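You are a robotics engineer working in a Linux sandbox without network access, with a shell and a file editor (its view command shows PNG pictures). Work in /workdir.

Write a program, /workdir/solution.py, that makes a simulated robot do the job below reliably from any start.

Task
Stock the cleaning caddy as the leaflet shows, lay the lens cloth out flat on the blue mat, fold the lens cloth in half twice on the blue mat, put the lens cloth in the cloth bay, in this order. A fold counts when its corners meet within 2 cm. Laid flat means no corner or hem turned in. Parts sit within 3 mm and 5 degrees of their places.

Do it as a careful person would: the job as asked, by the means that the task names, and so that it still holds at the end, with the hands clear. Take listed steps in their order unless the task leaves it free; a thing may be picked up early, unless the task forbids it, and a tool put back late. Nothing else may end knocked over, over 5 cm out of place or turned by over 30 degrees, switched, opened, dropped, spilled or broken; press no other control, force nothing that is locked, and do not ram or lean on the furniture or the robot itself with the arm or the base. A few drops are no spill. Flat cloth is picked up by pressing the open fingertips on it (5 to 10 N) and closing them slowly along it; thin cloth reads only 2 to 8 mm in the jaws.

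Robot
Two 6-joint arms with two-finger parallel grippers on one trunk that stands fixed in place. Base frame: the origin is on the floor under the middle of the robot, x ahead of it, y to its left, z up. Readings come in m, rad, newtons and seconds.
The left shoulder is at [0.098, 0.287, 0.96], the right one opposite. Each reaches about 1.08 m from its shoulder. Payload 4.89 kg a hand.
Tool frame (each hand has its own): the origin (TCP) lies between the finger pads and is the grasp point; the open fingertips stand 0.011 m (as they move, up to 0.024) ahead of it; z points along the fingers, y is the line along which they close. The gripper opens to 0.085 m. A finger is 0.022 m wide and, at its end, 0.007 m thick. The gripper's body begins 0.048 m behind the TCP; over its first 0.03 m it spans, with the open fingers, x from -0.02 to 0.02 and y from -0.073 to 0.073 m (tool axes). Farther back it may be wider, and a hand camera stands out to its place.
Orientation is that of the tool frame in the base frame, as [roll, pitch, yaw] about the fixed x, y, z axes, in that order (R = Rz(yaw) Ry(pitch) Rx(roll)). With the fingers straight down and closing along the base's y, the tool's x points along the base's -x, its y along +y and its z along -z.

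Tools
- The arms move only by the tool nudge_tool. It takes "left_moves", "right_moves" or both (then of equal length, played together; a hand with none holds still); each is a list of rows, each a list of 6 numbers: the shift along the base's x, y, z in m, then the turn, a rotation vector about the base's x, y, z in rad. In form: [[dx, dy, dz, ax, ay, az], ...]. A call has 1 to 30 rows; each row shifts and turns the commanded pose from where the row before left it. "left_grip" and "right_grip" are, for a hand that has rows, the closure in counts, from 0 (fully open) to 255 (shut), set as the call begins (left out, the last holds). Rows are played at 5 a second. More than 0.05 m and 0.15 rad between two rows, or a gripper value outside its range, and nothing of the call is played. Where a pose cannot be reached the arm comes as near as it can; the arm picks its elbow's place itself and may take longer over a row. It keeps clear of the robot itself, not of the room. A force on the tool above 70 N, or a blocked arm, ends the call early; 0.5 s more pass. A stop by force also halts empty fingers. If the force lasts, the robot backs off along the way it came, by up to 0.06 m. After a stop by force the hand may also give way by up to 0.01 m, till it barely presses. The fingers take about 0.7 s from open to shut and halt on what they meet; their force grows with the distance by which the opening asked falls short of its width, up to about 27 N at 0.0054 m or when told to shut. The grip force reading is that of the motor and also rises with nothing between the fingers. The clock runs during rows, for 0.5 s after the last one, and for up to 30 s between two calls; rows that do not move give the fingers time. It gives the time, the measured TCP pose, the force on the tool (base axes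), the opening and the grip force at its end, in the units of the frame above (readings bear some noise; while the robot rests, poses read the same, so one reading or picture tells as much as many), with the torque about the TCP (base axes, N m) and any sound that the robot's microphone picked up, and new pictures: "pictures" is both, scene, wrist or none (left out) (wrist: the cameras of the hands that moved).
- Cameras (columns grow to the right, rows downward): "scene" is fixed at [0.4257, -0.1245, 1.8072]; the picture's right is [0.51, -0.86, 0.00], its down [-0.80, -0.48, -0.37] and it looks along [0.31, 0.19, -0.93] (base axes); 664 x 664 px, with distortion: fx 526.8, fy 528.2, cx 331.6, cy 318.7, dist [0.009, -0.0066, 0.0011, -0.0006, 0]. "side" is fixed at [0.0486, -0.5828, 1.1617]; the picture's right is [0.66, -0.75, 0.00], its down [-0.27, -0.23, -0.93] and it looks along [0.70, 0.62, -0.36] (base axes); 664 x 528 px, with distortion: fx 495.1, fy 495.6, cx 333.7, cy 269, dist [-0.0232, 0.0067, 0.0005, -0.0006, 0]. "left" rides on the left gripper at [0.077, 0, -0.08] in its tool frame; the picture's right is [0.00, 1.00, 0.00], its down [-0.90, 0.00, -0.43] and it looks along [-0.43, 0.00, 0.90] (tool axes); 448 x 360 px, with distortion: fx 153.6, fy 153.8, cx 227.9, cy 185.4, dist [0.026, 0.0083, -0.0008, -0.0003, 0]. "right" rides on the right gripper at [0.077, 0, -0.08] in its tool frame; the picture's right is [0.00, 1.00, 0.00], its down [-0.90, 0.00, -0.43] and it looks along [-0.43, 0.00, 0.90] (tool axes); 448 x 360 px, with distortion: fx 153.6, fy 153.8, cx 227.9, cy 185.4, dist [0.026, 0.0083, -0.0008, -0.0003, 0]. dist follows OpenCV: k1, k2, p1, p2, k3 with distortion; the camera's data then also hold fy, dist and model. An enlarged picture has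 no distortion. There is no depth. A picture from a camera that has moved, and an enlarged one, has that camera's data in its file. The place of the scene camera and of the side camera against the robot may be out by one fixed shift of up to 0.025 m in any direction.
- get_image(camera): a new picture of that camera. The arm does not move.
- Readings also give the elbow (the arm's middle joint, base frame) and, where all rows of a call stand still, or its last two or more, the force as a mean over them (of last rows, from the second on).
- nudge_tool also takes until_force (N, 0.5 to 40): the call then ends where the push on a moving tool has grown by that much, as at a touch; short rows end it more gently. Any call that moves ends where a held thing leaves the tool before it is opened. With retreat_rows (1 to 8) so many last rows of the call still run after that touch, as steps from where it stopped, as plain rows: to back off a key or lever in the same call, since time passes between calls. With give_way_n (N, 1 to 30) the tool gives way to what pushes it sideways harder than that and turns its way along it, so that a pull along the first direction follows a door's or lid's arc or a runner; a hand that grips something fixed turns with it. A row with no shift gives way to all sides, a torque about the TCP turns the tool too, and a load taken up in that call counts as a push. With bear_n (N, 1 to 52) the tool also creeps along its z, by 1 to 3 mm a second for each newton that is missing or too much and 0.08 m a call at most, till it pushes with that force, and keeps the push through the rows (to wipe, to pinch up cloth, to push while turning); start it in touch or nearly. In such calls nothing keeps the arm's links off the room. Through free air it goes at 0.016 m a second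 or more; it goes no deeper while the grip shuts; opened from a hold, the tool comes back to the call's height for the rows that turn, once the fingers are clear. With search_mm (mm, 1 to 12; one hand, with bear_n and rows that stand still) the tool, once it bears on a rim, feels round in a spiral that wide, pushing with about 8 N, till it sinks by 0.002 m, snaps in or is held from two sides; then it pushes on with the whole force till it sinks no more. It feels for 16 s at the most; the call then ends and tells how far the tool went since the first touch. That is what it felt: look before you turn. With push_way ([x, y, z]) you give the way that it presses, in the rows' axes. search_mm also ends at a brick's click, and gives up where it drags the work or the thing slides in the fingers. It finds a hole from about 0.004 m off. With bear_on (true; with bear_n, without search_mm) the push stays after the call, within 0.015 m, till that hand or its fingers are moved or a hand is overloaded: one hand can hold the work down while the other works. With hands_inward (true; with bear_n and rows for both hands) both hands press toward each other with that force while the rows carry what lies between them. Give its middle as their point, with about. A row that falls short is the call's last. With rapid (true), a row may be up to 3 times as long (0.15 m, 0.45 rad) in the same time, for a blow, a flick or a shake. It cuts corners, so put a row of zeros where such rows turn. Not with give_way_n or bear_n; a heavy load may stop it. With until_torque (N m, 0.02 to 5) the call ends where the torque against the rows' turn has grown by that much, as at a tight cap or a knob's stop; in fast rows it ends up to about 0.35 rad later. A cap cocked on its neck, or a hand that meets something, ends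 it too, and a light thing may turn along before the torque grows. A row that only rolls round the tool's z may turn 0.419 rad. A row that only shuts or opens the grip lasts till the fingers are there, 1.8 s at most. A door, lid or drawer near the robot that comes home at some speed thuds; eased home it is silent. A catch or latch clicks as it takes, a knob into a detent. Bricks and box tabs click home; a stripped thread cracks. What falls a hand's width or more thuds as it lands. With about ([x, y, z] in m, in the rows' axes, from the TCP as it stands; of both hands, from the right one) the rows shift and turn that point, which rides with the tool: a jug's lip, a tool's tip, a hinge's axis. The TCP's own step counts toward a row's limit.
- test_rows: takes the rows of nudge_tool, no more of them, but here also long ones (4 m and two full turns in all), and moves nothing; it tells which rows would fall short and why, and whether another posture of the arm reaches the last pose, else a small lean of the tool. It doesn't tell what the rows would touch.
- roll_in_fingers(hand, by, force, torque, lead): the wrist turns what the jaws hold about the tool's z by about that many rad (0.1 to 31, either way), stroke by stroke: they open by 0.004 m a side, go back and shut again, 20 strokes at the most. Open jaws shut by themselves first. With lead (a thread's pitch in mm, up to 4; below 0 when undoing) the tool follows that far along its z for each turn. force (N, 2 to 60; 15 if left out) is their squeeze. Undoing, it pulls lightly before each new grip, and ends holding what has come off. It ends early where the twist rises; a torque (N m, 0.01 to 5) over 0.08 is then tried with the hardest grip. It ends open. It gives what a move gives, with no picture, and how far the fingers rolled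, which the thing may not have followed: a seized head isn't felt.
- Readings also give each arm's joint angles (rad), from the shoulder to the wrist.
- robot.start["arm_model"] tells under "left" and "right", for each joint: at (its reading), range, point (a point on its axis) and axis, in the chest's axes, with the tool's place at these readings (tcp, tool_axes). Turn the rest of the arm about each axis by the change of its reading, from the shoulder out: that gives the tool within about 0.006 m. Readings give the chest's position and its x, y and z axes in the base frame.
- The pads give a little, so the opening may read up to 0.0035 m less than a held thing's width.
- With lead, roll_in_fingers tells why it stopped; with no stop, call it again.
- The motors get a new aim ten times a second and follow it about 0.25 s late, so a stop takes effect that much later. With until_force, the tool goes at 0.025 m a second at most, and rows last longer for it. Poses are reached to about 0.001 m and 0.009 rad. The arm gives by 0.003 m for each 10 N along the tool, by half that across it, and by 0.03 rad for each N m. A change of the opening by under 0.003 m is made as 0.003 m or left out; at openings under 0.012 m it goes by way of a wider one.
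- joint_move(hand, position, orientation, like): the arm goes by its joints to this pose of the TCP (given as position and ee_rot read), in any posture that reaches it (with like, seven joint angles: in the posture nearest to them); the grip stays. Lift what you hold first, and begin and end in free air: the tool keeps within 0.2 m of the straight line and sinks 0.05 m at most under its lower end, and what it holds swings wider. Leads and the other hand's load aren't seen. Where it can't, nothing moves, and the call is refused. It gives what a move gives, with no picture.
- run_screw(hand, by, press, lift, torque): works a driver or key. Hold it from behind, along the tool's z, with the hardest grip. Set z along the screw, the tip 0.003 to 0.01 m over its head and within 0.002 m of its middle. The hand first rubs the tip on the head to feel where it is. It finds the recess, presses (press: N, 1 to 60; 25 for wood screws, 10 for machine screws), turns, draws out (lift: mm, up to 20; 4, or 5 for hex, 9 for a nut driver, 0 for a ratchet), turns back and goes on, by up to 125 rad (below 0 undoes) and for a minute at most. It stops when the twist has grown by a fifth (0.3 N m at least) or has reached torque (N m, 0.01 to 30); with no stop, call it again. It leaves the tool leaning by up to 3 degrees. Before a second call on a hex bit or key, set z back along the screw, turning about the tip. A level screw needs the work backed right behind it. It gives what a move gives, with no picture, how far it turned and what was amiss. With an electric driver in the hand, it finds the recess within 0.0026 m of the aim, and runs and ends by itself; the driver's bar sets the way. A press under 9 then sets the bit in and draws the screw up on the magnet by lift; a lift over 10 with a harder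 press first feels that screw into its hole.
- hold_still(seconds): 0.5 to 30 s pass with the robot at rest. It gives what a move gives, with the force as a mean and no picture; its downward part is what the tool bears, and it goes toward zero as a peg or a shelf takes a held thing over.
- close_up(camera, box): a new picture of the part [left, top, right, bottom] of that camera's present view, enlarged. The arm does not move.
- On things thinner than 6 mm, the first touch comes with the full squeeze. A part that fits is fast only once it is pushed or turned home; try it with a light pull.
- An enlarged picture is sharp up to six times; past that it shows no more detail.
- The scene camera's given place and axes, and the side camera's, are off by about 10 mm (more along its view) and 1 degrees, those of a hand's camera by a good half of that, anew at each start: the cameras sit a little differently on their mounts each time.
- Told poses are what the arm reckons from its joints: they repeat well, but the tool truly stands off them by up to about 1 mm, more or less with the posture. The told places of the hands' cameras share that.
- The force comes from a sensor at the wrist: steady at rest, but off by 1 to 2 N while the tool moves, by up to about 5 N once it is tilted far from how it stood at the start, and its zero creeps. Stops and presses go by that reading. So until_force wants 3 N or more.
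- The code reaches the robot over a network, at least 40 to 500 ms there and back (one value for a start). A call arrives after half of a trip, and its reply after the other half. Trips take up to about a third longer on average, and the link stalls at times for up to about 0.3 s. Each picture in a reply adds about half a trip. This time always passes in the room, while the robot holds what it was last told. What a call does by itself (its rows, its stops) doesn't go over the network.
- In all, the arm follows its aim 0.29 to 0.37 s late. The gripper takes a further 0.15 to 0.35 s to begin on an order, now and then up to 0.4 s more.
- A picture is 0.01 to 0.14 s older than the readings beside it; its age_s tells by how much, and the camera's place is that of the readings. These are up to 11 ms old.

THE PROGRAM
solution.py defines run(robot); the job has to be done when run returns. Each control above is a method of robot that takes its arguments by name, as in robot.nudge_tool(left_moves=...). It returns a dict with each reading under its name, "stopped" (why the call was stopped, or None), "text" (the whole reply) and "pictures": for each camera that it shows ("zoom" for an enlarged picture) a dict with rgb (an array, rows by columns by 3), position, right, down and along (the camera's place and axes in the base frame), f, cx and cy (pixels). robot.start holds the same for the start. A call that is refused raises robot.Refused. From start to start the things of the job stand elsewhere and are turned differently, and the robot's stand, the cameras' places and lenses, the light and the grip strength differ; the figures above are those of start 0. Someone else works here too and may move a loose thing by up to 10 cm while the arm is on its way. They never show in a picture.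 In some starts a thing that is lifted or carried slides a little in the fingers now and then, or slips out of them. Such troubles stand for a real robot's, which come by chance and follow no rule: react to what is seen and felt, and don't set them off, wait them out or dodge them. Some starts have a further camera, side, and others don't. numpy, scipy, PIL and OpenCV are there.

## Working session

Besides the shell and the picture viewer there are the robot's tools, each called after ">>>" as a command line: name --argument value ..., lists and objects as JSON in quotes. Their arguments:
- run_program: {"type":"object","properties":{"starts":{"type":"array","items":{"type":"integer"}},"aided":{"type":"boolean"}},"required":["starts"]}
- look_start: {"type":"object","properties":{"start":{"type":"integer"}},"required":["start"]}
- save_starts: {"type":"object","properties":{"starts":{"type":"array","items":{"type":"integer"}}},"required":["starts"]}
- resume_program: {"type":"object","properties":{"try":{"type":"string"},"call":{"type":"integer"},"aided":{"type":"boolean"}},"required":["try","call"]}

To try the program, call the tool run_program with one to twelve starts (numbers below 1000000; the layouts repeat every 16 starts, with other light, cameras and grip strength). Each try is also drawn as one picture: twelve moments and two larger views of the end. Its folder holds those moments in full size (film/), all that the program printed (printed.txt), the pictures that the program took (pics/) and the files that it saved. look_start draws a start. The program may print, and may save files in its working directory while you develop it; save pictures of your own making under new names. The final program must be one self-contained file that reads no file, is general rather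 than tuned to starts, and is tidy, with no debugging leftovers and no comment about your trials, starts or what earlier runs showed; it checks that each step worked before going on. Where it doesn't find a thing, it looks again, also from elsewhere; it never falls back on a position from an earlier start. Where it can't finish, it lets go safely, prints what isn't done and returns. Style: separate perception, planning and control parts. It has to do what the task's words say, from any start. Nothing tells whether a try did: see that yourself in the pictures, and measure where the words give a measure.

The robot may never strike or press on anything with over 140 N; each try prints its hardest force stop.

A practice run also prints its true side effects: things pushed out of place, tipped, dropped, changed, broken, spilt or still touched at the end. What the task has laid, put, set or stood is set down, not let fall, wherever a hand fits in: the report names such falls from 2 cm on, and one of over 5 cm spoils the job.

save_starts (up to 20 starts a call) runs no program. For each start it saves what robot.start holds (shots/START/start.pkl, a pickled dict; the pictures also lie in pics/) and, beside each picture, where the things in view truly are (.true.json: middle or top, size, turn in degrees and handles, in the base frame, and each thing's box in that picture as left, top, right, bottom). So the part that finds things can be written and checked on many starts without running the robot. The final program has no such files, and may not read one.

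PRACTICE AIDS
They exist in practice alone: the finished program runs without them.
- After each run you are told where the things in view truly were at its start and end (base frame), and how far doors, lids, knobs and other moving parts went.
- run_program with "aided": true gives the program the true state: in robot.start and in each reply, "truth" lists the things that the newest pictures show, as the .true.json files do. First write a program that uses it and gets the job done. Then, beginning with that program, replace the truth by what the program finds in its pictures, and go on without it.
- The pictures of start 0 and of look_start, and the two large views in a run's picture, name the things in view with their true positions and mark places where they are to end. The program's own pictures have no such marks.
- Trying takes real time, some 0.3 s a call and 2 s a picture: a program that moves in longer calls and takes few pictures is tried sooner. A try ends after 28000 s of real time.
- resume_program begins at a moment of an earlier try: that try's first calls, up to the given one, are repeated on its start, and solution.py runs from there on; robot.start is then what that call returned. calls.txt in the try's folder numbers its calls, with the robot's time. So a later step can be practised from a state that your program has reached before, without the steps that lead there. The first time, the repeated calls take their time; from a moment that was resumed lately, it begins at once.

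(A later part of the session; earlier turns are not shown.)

```bash
cd /workdir && cat src/n_stock.py src/a_head.py src/g_caddy.py
```

```text
# ---------------------------------------------------------------- planning: taking and placing the parts

HEADROOM = 0.018    # under a carried part


def hand_points(opening):
    """Points on the outside of a hand, in the tool frame."""
    tip, half = TIP - tip_setback(opening), opening / 2
    sections = np.array([(0.011, half + 0.008, tip), (0.011, half + 0.014, tip - 0.016), (0.014, half + 0.022, tip - 0.037),
                         (0.020, min(half + 0.04, 0.073), -0.035), (0.020, 0.060 + half * 0.3, -0.048), (0.040, 0.06, -0.08)])
    sections = np.vstack([sections, (sections[1:] + sections[:-1]) / 2])
    points = [section * (i, j, 1) for section in sections for i in (-1, 0, 1) for j in (-1, 1)]
    points += [(x, y, tip) for x in (-0.011, 0.011) for y in (-half, half)]
    points += [(x, y, z) for x, z in ((-0.02, -0.048), (0.02, -0.048), (-0.04, -0.08), (0.045, -0.07)) for y in (-0.03, 0, 0.03)]
    points += [(x, y, -0.062) for x in (0.06, 0.08, 0.10) for y in (-0.025, 0, 0.025)]
    return np.vstack([points] + [circle(0, 0, radius, z, 10) for radius, z in ((0.045, -0.115), (0.05, -0.15), (0.06, -0.19))])


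def hand_clearance(pose, opening, obstacles):
    points = pose.position + hand_points(opening) @ pose.axes.T
    return min((part.distance(points).min() for part in obstacles), default=1.0)


class Relief:
    """The height of all that lies and stands on the bench, on a grid. Each shape is the corners of a convex thing."""
    CELL = 0.004

    def __init__(self, mat, shapes):
        self.mat, self.origin = mat, mat[:2] - [0.5, 1.0]
        self.heights = np.full((250, 520), mat[3] - MAT_THICKNESS, np.float32)
        for points in sorted(shapes, key=lambda points: points[:, 2].max()):
            cv2.fillConvexPoly(self.heights, cv2.convexHull(self.cells(points)[:, ::-1].copy()), float(points[:, 2].max()))
        self.heights = cv2.dilate(self.heights, np.ones((3, 3)))

    def cells(self, points):
        cells = np.rint((points[..., :2] - self.origin) / self.CELL).astype(np.int32)
        return np.clip(cells, 0, np.array(self.heights.shape, np.int32) - 1)

    def lack(self, points):
        """How far a set of points must rise to be clear of it all."""
        cells = self.cells(points)
        return (self.heights[cells[..., 0], cells[..., 1]] - points[..., 2]).max(axis=-1)

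    def clears(self, hand, pose, opening):
        balls, radii = arm_balls(hand, pose)
        return max(self.lack(pose.position + hand_points(opening)[6:] @ pose.axes.T), self.lack(balls - np.outer(radii, UP)) + 0.015) < 0


def pitched(position, yaw, pitch):
    """A pose leant about the line along which the fingers close; above 0 the camera comes underneath."""
    return Pose(np.asarray(position, float), yaw, leaning(-heading(yaw), pitch))


def pitch_of(pose):
    return pose.lean @ leaning(-heading(pose.yaw), 1.0)


def holding(kind, foot, yaw, pitch):
    """The pose that holds an upright part with its foot at a point."""
    pose = pitched(foot + UP * (kind.grip_height + 0.010 + FINGER / 2 * abs(np.sin(pitch))), yaw, pitch)
    return pose.shifted(-(TIP - tip_setback(kind.grip_width) - 0.010) * pose.axes[:, 2])


def standing_up(held, foot, yaw):
    """The pose in which a part, given in the tool frame, stands upright with its foot at a point."""
    pose = pitched(foot, yaw, np.arctan2(-held.axes[0, 2], -held.axes[2, 2]))
    return pose.shifted(-pose.axes @ held.foot)


@dataclass
class Transfer:
    grip: Pose
    width: float
    put_yaw: float = None   # None: the part is to be stood up on the bench first


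def plan_transfer(hand, part, seat, obstacles):
    """The turns of the hand that take an upright part and set it down at a seat with the most room, or None."""
    kind, plans = part.kind, []

    def options(place, pitch, play):
        yaws = arm_bearing(hand, place.foot) + np.linspace(-2.8, 2.8, 41)
        if kind.length:
            yaws = [usable_yaw(hand, place.foot, bearing(place.axes[:, 1]) + half) for half in (0, np.pi)]
        poses = [holding(kind, place.foot, yaw, pitch) for yaw in yaws]
        return [(pose, hand_clearance(pose, kind.grip_width + 2 * play, obstacles)) for pose in poses
                if in_reach(hand, pose.raised(0.11))]

    for pitch in (0.0, 0.25, -0.25, 0.5, -0.5):
        if plans and abs(pitch) > 0.3:
            break
        for (take, room_a), (put, room_b) in product(options(part, pitch, 0.007), options(seat, pitch, 0.004)):
            room = min(room_a, 0.015) + min(room_b, 0.012) + 3 * min(room_a, room_b, 0.004)
            effort = 0.0012 * (abs(put.yaw - take.yaw) + 0.5 * abs(put.yaw)) + 0.015 * abs(pitch)
            plans.append((room - effort, Transfer(take, kind.grip_width, put.yaw)))
    return max(plans, key=lambda plan: plan[0])[1] if plans else None


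def plan_pick_up(hand, part, obstacles, relief):
    """A grip across a fallen part: leant toward its top, so that it can be stood up, or else from straight above."""
    kind, toward_top = part.kind, bearing(part.axes[:, 2])
    width = kind.length if kind.length and abs(part.axes[2, 0]) > 0.7 else 2 * kind.radius
    waist = part.foot + 0.45 * kind.height * part.axes[:, 2]
    floor = part.bottom
    for half, pitch in ((np.pi, 0.6), (0, -1.0), (np.pi, 0.0), (0, 0.0), (np.pi, 0.3), (np.pi, -0.3), (0, 0.3), (0, -0.3)):
        pose = pitched(waist, usable_yaw(hand, waist, toward_top + half), pitch)
        lowest = (pose.position + hand_points(width) @ pose.axes.T)[:, 2].min()
        away = UP - pose.axes[:, 2]
        pose = pose.shifted(away / away[2] * max(0.0, floor + 0.002 - lowest))
        if (in_reach(hand, pose.raised(0.12)) and hand_clearance(pose, width + 0.012, obstacles) > 0.002
                and (abs(pitch) < 0.5 or relief.clears(hand, pose.raised(0.004), width + 0.012))):
            return Transfer(pose, width)
    return None


def plan_set_down(hand, held, now, spots, relief):
    """The pose that stands a held part on the nearest of some spots; if the grip forbids that, lays it there."""
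    stands = abs(pitch_of(standing_up(held, now.position, 0.0))) < 1.25
    for spot in spots:
        if stands:
            yaws = sorted(arm_bearing(hand, spot) + np.linspace(-2.8, 2.8, 15), key=lambda yaw: abs(yaw - now.yaw))
            poses = [standing_up(held, spot, yaw) for yaw in yaws]
        else:
            part = held.carried(now)
            turning = bearing(arm_root(hand) - spot) - bearing(part.axes[:, 2])
            height = now.position[2] - part.bottom
            poses = [pitched(spot + UP * height, usable_yaw(hand, spot, now.yaw + turning + off), pitch_of(now))
                     for off in (0, 0.5, -0.5)]
        for pose in poses:
            if in_reach(hand, pose.raised(0.1)) and relief.clears(hand, pose.raised(0.004), 0.07):
                return pose
    return None


def cheapest_path(costs, first, last):
    """The cells of a grid that lead from one cell to another at the least cost."""
    cells = np.arange(costs.size).reshape(costs.shape)
    pairs = ((cells[1:], cells[:-1], 1.0), (cells[:, 1:], cells[:, :-1], 1.0),
             (cells[1:, 1:], cells[:-1, :-1], 1.41), (cells[1:, :-1], cells[:-1, 1:], 1.41))
    graph = sum(csr_matrix((length * (costs.flat[a.ravel()] + costs.flat[b.ravel()]), (a.ravel(), b.ravel())), (costs.size,) * 2)
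                for a, b, length in pairs)
    following = csgraph.dijkstra(graph, False, cells[tuple(last)], True)[1]
    path = [cells[tuple(first)]]
    while following[path[-1]] >= 0:
        path.append(following[path[-1]])
    return np.column_stack(np.unravel_index(path, costs.shape))


def carry_way(hand, held, width, start, goal, relief):
    """Poses from over one pose to over another. They lead round things where they can, and keep off the bench's edge."""
    load = np.vstack([hand_points(width), held.skin(0.012)[0][::3], held.ring(0, held.kind.radius)])

    def turned(share):
        return pitched(np.zeros(3), start.yaw + share * (goal.yaw - start.yaw),
                       pitch_of(start) + share * (pitch_of(goal) - pitch_of(start)))

    ends, cell = np.array([start.position, goal.position]) * [1, 1, 0], 0.01
    corner = ends.min(axis=0) - [0.12, 0.08, 0]
    counts = (np.ptp(ends, axis=0)[:2] + [0.24, 0.16]) // cell + 1
    grid = corner + cell * np.stack(np.meshgrid(*map(np.arange, counts), [0], indexing="ij"), axis=-1)[:, :, 0]
    needs = np.max([relief.lack(grid[:, :, None] + load @ turned(share).axes.T) for share in (0, 0.5, 1)], axis=0)
    costs = (1 + 70 * (needs - needs.min()) + 900 * np.maximum(-0.1 - local(grid, relief.mat)[..., 0], 0) ** 2
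             + 300 * np.maximum(norm((grid - arm_root(hand))[..., :2]) - 0.89, 0))
    cells = cheapest_path(costs, *np.rint((ends - corner)[:, :2] / cell).astype(int))
    path = uniform_filter1d(np.vstack([ends[[0, 0]], grid[tuple(cells.T)], ends[[1, 1]]]), 3, axis=0, mode="nearest")
    lengths = np.r_[0, np.cumsum(norm(np.diff(path, axis=0)))]
    turning = np.hypot(goal.yaw - start.yaw, pitch_of(goal) - pitch_of(start))
    shares = np.linspace(0, 1, 4 * int(max(lengths[-1] / 0.025, turning / 0.13)) + 5)
    poses = [turned(share).shifted([np.interp(share * lengths[-1], lengths, c) for c in path.T]) for share in shares]
    needs = maximum_filter1d([relief.lack(pose.position + load @ pose.axes.T) for pose in poses], 9)
    return [pose.raised(need + HEADROOM) for pose, need in zip(poses[::4], needs[::4])]


# ---------------------------------------------------------------- planning: moving the caddy

CADDY_GRIPS = (     # place in the caddy's frame, turn of the hand against it, width, opening
    ((0.028, 0.040), 0.0, 0.0235, 0.038),
    ((0.0, -0.163), 0.0, 0.004, 0.026),
    ((0.098, -0.015), np.pi / 2, 0.004, 0.026),
    ((-0.098, -0.015), np.pi / 2, 0.004, 0.026),
)


def caddy_gap(pose, points):
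    """How far the nearest of some points lies outside the caddy's footprint."""
    outside = abs(local(points, pose)[:, :2]) - np.array(CADDY) / 2
    return np.where(outside.max(axis=1) > 0, norm(np.maximum(outside, 0)), outside.max(axis=1)).min()


def stocking_place(mat, occupied):
    """A pose on the mat, wells toward the parts, where the left hand reaches them best."""
    best = None
    for x, y, yaw in product(np.arange(-0.11, 0.01, 0.02), np.arange(-0.14, 0.03, 0.02), np.arange(-0.1, 0.35, 0.1)):
        pose = np.array([*placed([x, y, 0], mat)[:2], mat[2] + yaw])
        if caddy_gap(pose, occupied) < 0.035 or local(placed(rectangle(0, 0, CADDY, 0), pose), mat)[:, 0].min() < -0.215:
            continue
        wells = placed([(*kind.well, 0) for kind in KINDS], pose)
        cost = max(0.86, norm(wells[:, :2] - arm_root("left")[:2]).max()) + 0.05 * abs(yaw) + 0.05 * abs(y + 0.03)
        if best is None or cost < best[0]:
            best = cost, pose


def caddy_route(start, goal, mat):
    """Poses that take the caddy to a goal; a wide turn is made where there is room for it, beside the mat's middle."""
    turning = wrap(goal[2] - start[2])
    stops = [start, np.array([*goal[:2], start[2] + turning])]
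    if abs(turning) > 0.5:
        x, y = local(at(start, 0), mat)[:2]
        spot = placed([np.clip(x, -0.06, 0.0), np.clip(y, -0.3, -0.17), 0], mat)[:2]
        stops[1:1] = [np.array([*spot, start[2]]), np.array([*spot, start[2] + turning])]
    return [a + (b - a) * share for a, b in zip(stops, stops[1:])
            for share in np.linspace(0, 1, int(max(norm((b - a)[:2]) / 0.03, abs(b[2] - a[2]) / 0.12)) + 2)[1:]]


def plan_drag(hand, caddy, route, filled, obstacles):
    """The grip on the caddy that follows most of the route with the least twist on the fingers, pulling rather than pushing.

    Gives the hand's poses from the grip on, the width held and the opening, or None.
    """
    plans = []
    for (spot, twist, width, opening), half in product(CADDY_GRIPS, (0, np.pi)):
        tip = caddy.point(*spot, 0.020)
        first = tips_at(hand, tip, usable_yaw(hand, tip, caddy.pose[2] + twist + half), level=True)
        if not in_reach(hand, first) or hand_clearance(first, opening, obstacles) < 0.004 or (width > 0.01) == bool(filled):
            continue
        poses = [first]
        for pose in route:
            turned = about_z(pose[2] - caddy.pose[2])
            step = Pose(placed(local(first.position, caddy.pose), pose), first.yaw + pose[2] - caddy.pose[2], turned @ first.lean)
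            if not in_reach(hand, step):
                break
            poses.append(step)
        way = local(at(route[-1], 0), caddy.pose)
        lever = np.array([-spot[0], 0.055 - spot[1], 0])
        twisting = abs(np.cross(lever, unit(way))[2]) + norm(lever) * min(1.0, abs(route[-1][2] - caddy.pose[2]))
        pushing = bool(filled) * lever @ unit(way)
        plans.append((len(poses) / len(route) - 2 * twisting - 0.5 * pushing - 0.01 * abs(first.yaw), poses, width, opening))
    return max(plans, key=lambda plan: plan[0])[1:] if plans else None

"""Stock the cleaning caddy, lay the lens cloth flat, fold it twice and put it in the cloth bay.

The file has five parts: the things of the job, geometry, perception, planning, and control with the job's steps.
"""
from dataclasses import dataclass, field, replace
from functools import cache, cached_property, partial
from itertools import product

import cv2
import numpy as np
from scipy.ndimage import maximum_filter1d, uniform_filter1d
from scipy.optimize import least_squares
from scipy.sparse import csgraph, csr_matrix
from scipy.spatial.transform import Rotation


# ---------------------------------------------------------------- perception: the caddy

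@dataclass
class Caddy:
    pose: np.ndarray    # x, y, yaw
    top: float
    score: float = 0.0

    def point(self, x, y, depth=0.0):
        return placed([x, y, -depth], self.pose, self.top)

    def seated(self, kind):
        return Part(kind, self.point(*kind.well, WELL_DEPTH), about_z(self.pose[2]))


def caddy_outline(step, filled=()):
    """Points and directions of the edges on the caddy's top, in its own frame."""
    shapes = [rectangle(0, 0, CADDY, 0), rectangle(0, BAY_MIDDLE, BAY, 0)]
    pieces = [along_outline(shape, 2 * step) for shape in shapes]
    for kind in KINDS:
        if kind in filled:
            continue
        if kind.length:
            rim = rectangle(*kind.well, (2 * kind.radius + 0.002, kind.length + 0.002), -0.001)
        else:
            rim = circle(*kind.well, kind.radius + 0.0012, -0.001, int(2 * np.pi * kind.radius / step))
        pieces.append(along_outline(rim, step))
    return np.vstack([points for points, _ in pieces]), np.vstack([directions for _, directions in pieces])


def fit_caddy(guess, view, reach, filled=()):
    """The caddy near a guess, by the edges on its top."""
    points, directions = caddy_outline(0.005, filled)
    caddy = guess
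    for motions, reaches in (([0, 1, 5], [reach, reach, 7 * reach]), ([0, 1, 5, 2], [0.0015, 0.0015, 0.01, 0.0007])):
        twist, score = align(view, placed(points, caddy.pose, caddy.top), directions @ about_z(caddy.pose[2]).T,
                             caddy.point(0, 0), np.eye(6)[motions], reaches)
        caddy = Caddy(caddy.pose + twist[[0, 1, 5]], caddy.top + twist[2], score)
    return caddy


def search_caddy(view, middle, span, top, filled=()):
    """The best match for the caddy with its middle within `span` (x, y) of a point."""
    cell, margin, turns = 0.002, 0.2, 12
    xs, ys = (middle[k] + np.arange(-span[k] - margin, span[k] + margin, cell) for k in (0, 1))
    pixels = view.pixel(np.stack(np.meshgrid(xs, ys, [top], indexing="ij"), axis=-1)[:, :, 0])
    plan = cv2.GaussianBlur(np.log(view.sample(pixels).mean(axis=-1) + 20), (0, 0), 0.7)
    along_x, along_y = np.gradient(plan)
    steps = []
    for angle in np.arange(turns) * np.pi / turns:
        across = abs(along_y * np.cos(angle) - along_x * np.sin(angle))
        along = abs(along_x * np.cos(angle) + along_y * np.sin(angle))
        step = np.tanh(np.maximum(across - 2 * along, 0) / 0.04) * view.shows(pixels)
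        steps.append(np.ascontiguousarray(cv2.dilate(step.astype(np.float32), np.ones((4, 4)))[::2, ::2]))
    points, directions = caddy_outline(0.012, filled)
    edge = int(margin / cell / 2)
    rows, columns = np.array(steps[0].shape) - 2 * edge
    guesses = []
    for yaw in np.arange(0, 2 * np.pi, np.pi / 45):
        cells = np.rint(placed(points, (0, 0, yaw))[:, :2] / cell / 2).astype(int) + edge
        kinds = np.rint((np.arctan2(directions[:, 1], directions[:, 0]) + yaw) / np.pi * turns).astype(int) % turns
        votes = sum(steps[k][i:i + rows, j:j + columns] for k, (i, j) in zip(kinds, cells))
        i, j = np.unravel_index(votes.argmax(), votes.shape)
        guesses.append(Caddy(np.array([xs[2 * (i + edge)], ys[2 * (j + edge)], wrap(yaw)]), top, votes[i, j]))
    guesses.sort(key=lambda caddy: -caddy.score)
    return max((fit_caddy(guess, view, 0.007, filled) for guess in guesses[:4]), key=lambda caddy: caddy.score)
```

```bash
cd /workdir && for n in 87 89; do echo == $n; awk '/ x spread/{c++} c==1{print} c==2{print; exit}' runs/051_start$n/log.txt | cut -c1-150 | grep -v -E '^     \[.*\] *$' | head -48; done; cat /tmp/st.py | head -30
```

```text
== 87
[64 92] x spread 0.314 open 0.35 chords [0.243 0.18  0.074 0.249] size [0.225 0.247] flat False
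[68 99] corners
     [0.87   0.309  0.7603] in -30 ang 77 notch 0.25 side 1 [0.005  0.0126] A 
[72 102] corners
   squeeze left 0.0030 [0.9355 0.2953 0.7529] 0.0
   squeeze left 0.0042 [0.9343 0.2945 0.7519] 0.0
   squeeze left 0.0054 [0.9335 0.2925 0.7508] 0.0
   squeeze left 0.0066 [0.9326 0.2929 0.75  ] 0.0
   squeeze left 0.0078 [0.9308 0.2916 0.748 ] 0.0027
PINCH [0.0027] Al[14 12 -2]
[98 165] corners
     [0.842  0.0697 0.7445] in 101 ang 103 notch 0.09 side 1 [-0.0141 -0.0063] B 
     [1.0369 0.2456 0.7445] in 163 ang 79 notch 0.20 side -1 [0.002 0.076] C 
     [0.7766 0.2916 0.7445] in -34 ang 9 notch 1.15 side 1 [0.005  0.0308] A 
     [0.7483 0.2509 0.7445] in -4 ang 121 notch 0.13 side -1 [-0.0633 -0.0589] A 
[102 172] corners
     [0.84   0.0705 0.7559] in 101 ang 101 notch 0.16 side 1 [-0.0161 -0.0067] B 
   squeeze right 0.0060 [0.8221 0.0852 0.7529] 0.0
   squeeze right 0.0072 [0.8233 0.0864 0.7518] 0.0013
PINCH [0.0013] Br[-8 -5 -8]
[124 230] x spread 0.369 open 0.42 chords [0.179 0.269 0.185 0.174] size [0.161 0.351] flat False
== 89
[69 116] x spread 0.319 open 0.35 chords [0.036 0.232 0.249 0.234] size [0.226 0.25 ] flat False
[73 124] corners
     [0.8496 0.3921 0.7579] in -20 ang 74 notch 0.21 side 1 [0.0022 0.0148] A 
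[77 128] corners
   squeeze left 0.0030 [0.9167 0.3916 0.7529] 0.0004
   squeeze left 0.0042 [0.916  0.3911 0.7508] 0.0024
PINCH [0.0024] Al[ 5  8 -9]
[91 160] corners
     [0.8927 0.1498 0.7443] in 108 ang 113 notch 0.09 side 1 [-0.0171 -0.0116] B 
     [1.0572 0.3714 0.7443] in -173 ang 88 notch 0.32 side -1 [-0.016   0.0842] C 
     [0.7559 0.3363 0.7443] in -50 ang 111 notch 1.02 side -1 [0.0149 0.0089] A 
[95 169] corners
     [0.8882 0.1454 0.7537] in 108 ang 106 notch 0.14 side 1 [-0.0145 -0.0095] B 
   [102 185] stopped: stopped in row 2 (right hand): the held thing left the tool; the commanded pose is now the measured 
PINCH [0.0] Br[-11 -12 -22]
[109 197] corners
     [0.8926 0.1515 0.7443] in 123 ang 127 notch 0.29 side 1 [-0.0284 -0.0176] B 
     [1.057  0.3729 0.7443] in -167 ang 89 notch 0.34 side -1 [-0.0173  0.0856] C 
     [0.7557 0.3352 0.7443] in -52 ang 107 notch 1.04 side -1 [0.0397 0.0187] A 
[113 205] corners
   [120 218] stopped: stopped in row 2 (right hand): the held thing left the tool; the commanded pose is now the measured 
PINCH [0.0] Br[-10 -13 -21]
[135 254] x spread 0.362 open 0.4 chords [0.137 0.282 0.276 0.119] size [0.2   0.302] flat False
import glob,re
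for r in sorted(glob.glob('runs/04[1-9]_*/log.txt')+glob.glob('runs/039_*/log.txt')+glob.glob('runs/040_*/log.txt')):
    L=open(r).read().split('\n'); i=[k for k,l in enumerate(L) if 'squeeze right' in l]
    if not i: continue
    n=0
    while n+1<len(i) and i[n+1]==i[n]+1: n+=1
    rest=L[i[n]+1:]; p=next((l for l in rest if l.startswith('PINCH')),''); ev=[]
    for l in rest:
        if 'left the tool' in l and 'stopped:' in l: ev.append(re.search(r'row \d+ \(\w+',l).group(0))
        if l.startswith('taut'): ev.append(l)
        m=re.search(r'\] (r1|x) spread (\S+) open (\S+)',l)
        if m: ev.append(m.group(0)); break
    print(r[5:-8],n+1,p[6:50],ev)
```

```bash
cd /workdir && wc -l src/*.py dev/*.py 2>/dev/null | tail -70 && cat build.sh && cat src/a_head.py src/b_things.py src/c_geom.py
```

```text
    69 dev/cg.py
    79 dev/ch.py
    86 dev/ci.py
   119 dev/cj.py
    25 dev/ck.py
    38 dev/ck2.py
    45 dev/dbg.py
    19 dev/e1.py
    23 dev/e10.py
    25 dev/e11.py
     6 dev/e12.py
     6 dev/e13.py
     8 dev/e14.py
    14 dev/e15.py
    44 dev/e16.py
    23 dev/e17.py
    19 dev/e18.py
    94 dev/e19.py
    21 dev/e2.py
    53 dev/e20.py
    24 dev/e21.py
    40 dev/e22.py
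    51 dev/e23.py
    24 dev/e24.py
    15 dev/e25.py
    16 dev/e26.py
     4 dev/e27.py
    18 dev/e28.py
    25 dev/e29.py
    17 dev/e3.py
    27 dev/e30.py
    27 dev/e31.py
    16 dev/e32.py
    18 dev/e33.py
    20 dev/e34.py
    25 dev/e35.py
    14 dev/e36.py
    27 dev/e37.py
    31 dev/e38.py
    18 dev/e4.py
    23 dev/e5.py
    21 dev/e6.py
    32 dev/e7.py
    17 dev/e8.py
    24 dev/e9.py
     7 dev/show1.py
    15 dev/t1.py
    17 dev/t10.py
    29 dev/t11.py
    14 dev/t12.py
    15 dev/t13.py
    14 dev/t14.py
     7 dev/t15.py
    11 dev/t16.py
    11 dev/t17.py
    11 dev/t18.py
     8 dev/t19.py
    12 dev/t2.py
    13 dev/t20.py
    16 dev/t21.py
     7 dev/t22.py
    15 dev/t3.py
    10 dev/t4.py
    10 dev/t5.py
    11 dev/t6.py
    23 dev/t7.py
    16 dev/t8.py
    22 dev/t9.py
    13 dev/views.py
  4415 total
#!/bin/bash
# build.sh [extra dev files]: concatenates src and the extras
cd /workdir; cat src/*.py > lib.py; cat lib.py "$@" > solution.py
"""Stock the cleaning caddy, lay the lens cloth flat, fold it twice and put it in the cloth bay.

The file has five parts: the things of the job, geometry, perception, planning, and control with the job's steps.
"""
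from dataclasses import dataclass, field, replace
from functools import cache, cached_property, partial
from itertools import product

import cv2
import numpy as np
from scipy.ndimage import maximum_filter1d, uniform_filter1d
from scipy.optimize import least_squares
from scipy.sparse import csgraph, csr_matrix
from scipy.spatial.transform import Rotation

# ---------------------------------------------------------------- the robot and the things of the job

HANDS = ("left", "right")
SIDE = {"left": 1, "right": -1}
UPPER_ARM, FOREARM = 0.425, 0.392
STROKE = 0.085          # the widest opening of the jaws
FINGER = 0.022          # a finger's width
TIP = 0.023             # the shut fingertips, ahead of the TCP
PAD_END = 0.0095        # the end of an open pad's face, ahead of the TCP
MOUNT_ERROR = {"scene": [0.015, 0.015, 0.02] + [0.015] * 3,
               "left": [0.005] * 3 + [0.008] * 3,
               "right": [0.005] * 3 + [0.008] * 3}

BENCH_HEIGHT = 0.74     # a first guess; the height that counts is measured
MAT = 0.38
MAT_THICKNESS = 0.002
LEAFLET = [(x, y, 0.3) for x in (0.235, 0.4) for y in (-0.3, 0.3)]    # its room behind the mat
CLOTH = 0.30
CLOTH_THICKNESS = 0.0025

CADDY = (0.20, 0.33)    # its own y runs from the cloth bay to the wells
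CADDY_HEIGHT = 0.030
BAY = (0.192, 0.1895)
BAY_MIDDLE = -0.0663
BAY_FLOOR = 0.004
WELL_DEPTH = 0.025


@dataclass(frozen=True)
class Kind:
    """A part for the caddy. Its shape is a stack of convex pieces, each a colour and rings of (height, radius)."""
    name: str
    well: tuple             # its place in the caddy's frame, as the leaflet shows it
    pieces: tuple
    grip_height: float      # of the fingertips over its foot
    grip_width: float
    length: float = 0.0     # of a box, along its own y; the radii are then half its thickness

    @property
    def height(self):
        return self.pieces[-1][1][-1][0]

    @property
    def radius(self):
        return max(radius for _, rings in self.pieces for _, radius in rings)


def bottle(colour):
    return ((colour, ((0, 0.018), (0.029, 0.018))), ("white", ((0.029, 0.018), (0.060, 0.018))),
            (colour, ((0.060, 0.018), (0.064, 0.018), (0.075, 0.010))), ("white", ((0.075, 0.010), (0.091, 0.0097))))


KINDS = (   # in the leaflet's order
    Kind("air blower", (0.064, 0.131), (
        ("red", ((0.006, 0.018), (0.015, 0.022), (0.028, 0.024), (0.048, 0.024), (0.060, 0.0225), (0.074, 0.0155),
                 (0.0835, 0.006))), ("black", ((0.0835, 0.004), (0.122, 0.0015)))), 0.086, 0.007),
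    Kind("rinse bottle", (0.0, 0.133), bottle("white"), 0.036, 0.036),
    Kind("lens cleaner bottle", (-0.066, 0.133), bottle("blue"), 0.036, 0.036),
    Kind("loupe", (0.028, 0.071), (
        ("black", ((0, 0.021), (0.030, 0.021), (0.038, 0.016))), ("black", ((0.038, 0.016), (0.0545, 0.0158))),
        ("glass", ((0.0545, 0.0115), (0.055, 0.0115)))), 0.036, 0.032),
    Kind("lens brush", (-0.024, 0.071), (
        ("orange", ((0, 0.012), (0.051, 0.012), (0.060, 0.009))), ("metal", ((0.060, 0.009), (0.070, 0.009))),
        ("grey", ((0.070, 0.009), (0.088, 0.012), (0.094, 0.0105)))), 0.034, 0.024),
    Kind("swab tube", (-0.072, 0.071), (
        ("green", ((0, 0.015), (0.030, 0.015))), ("white", ((0.030, 0.015), (0.062, 0.015))),
        ("green", ((0.062, 0.015), (0.070, 0.015))), ("white", ((0.070, 0.0155), (0.084, 0.0153)))), 0.046, 0.031),
    Kind("lens tissue pack", (0.0783, 0.0645), (("purple", ((0, 0.011), (0.072, 0.011))),), 0.040, 0.022, 0.056),
)


# ---------------------------------------------------------------- geometry

AHEAD, LEFT, UP = np.eye(3)


def turn(vector):
    return Rotation.from_rotvec(np.asarray(vector, float)).as_matrix()


def about_z(angle):
    c, s = np.cos(angle), np.sin(angle)
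    return np.array([[c, -s, 0.0], [s, c, 0.0], [0.0, 0.0, 1.0]])


def heading(angle):
    return np.array([np.cos(angle), np.sin(angle), 0.0])


def bearing(vector):
    return np.arctan2(vector[1], vector[0])


def wrap(angle, half=np.pi):
    return (angle + half) % (2 * half) - half


def norm(vector):
    return np.linalg.norm(vector, axis=-1)


def unit(vector):
    vector = np.asarray(vector, float)
    return vector / np.maximum(norm(vector), 1e-12)[..., None]


def at(point, z):
    """The point's x and y at height z."""
    return np.array([point[0], point[1], z])


def placed(points, pose, z=0.0):
    """Points of a thing's own frame in the base frame; pose is (x, y, yaw)."""
    return np.asarray(points, float) @ about_z(pose[2]).T + [pose[0], pose[1], z]


def local(points, pose, z=0.0):
    return (np.asarray(points, float) - [pose[0], pose[1], z]) @ about_z(pose[2])


def circle(x, y, radius, z, count):
    angles = np.arange(count) * 2 * np.pi / count
    return np.column_stack([x + radius * np.cos(angles), y + radius * np.sin(angles), np.full(count, z)])


def rectangle(x, y, size, z):
    return np.array([[x + i * size[0] / 2, y + j * size[1] / 2, z] for i, j in ((-1, -1), (1, -1), (1, 1), (-1, 1))])


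def along_outline(corners, step):
    """Points spread along a closed polygon, and its direction at each."""
    points, directions = [], []
    for a, b in zip(corners, np.roll(corners, -1, axis=0)):
        count = max(1, int(round(norm(b - a) / step)))
        points.append(a + np.outer((np.arange(count) + 0.5) / count, b - a))
        directions.append(np.tile(unit(b - a), (count, 1)))
    return np.vstack(points), np.vstack(directions)
```

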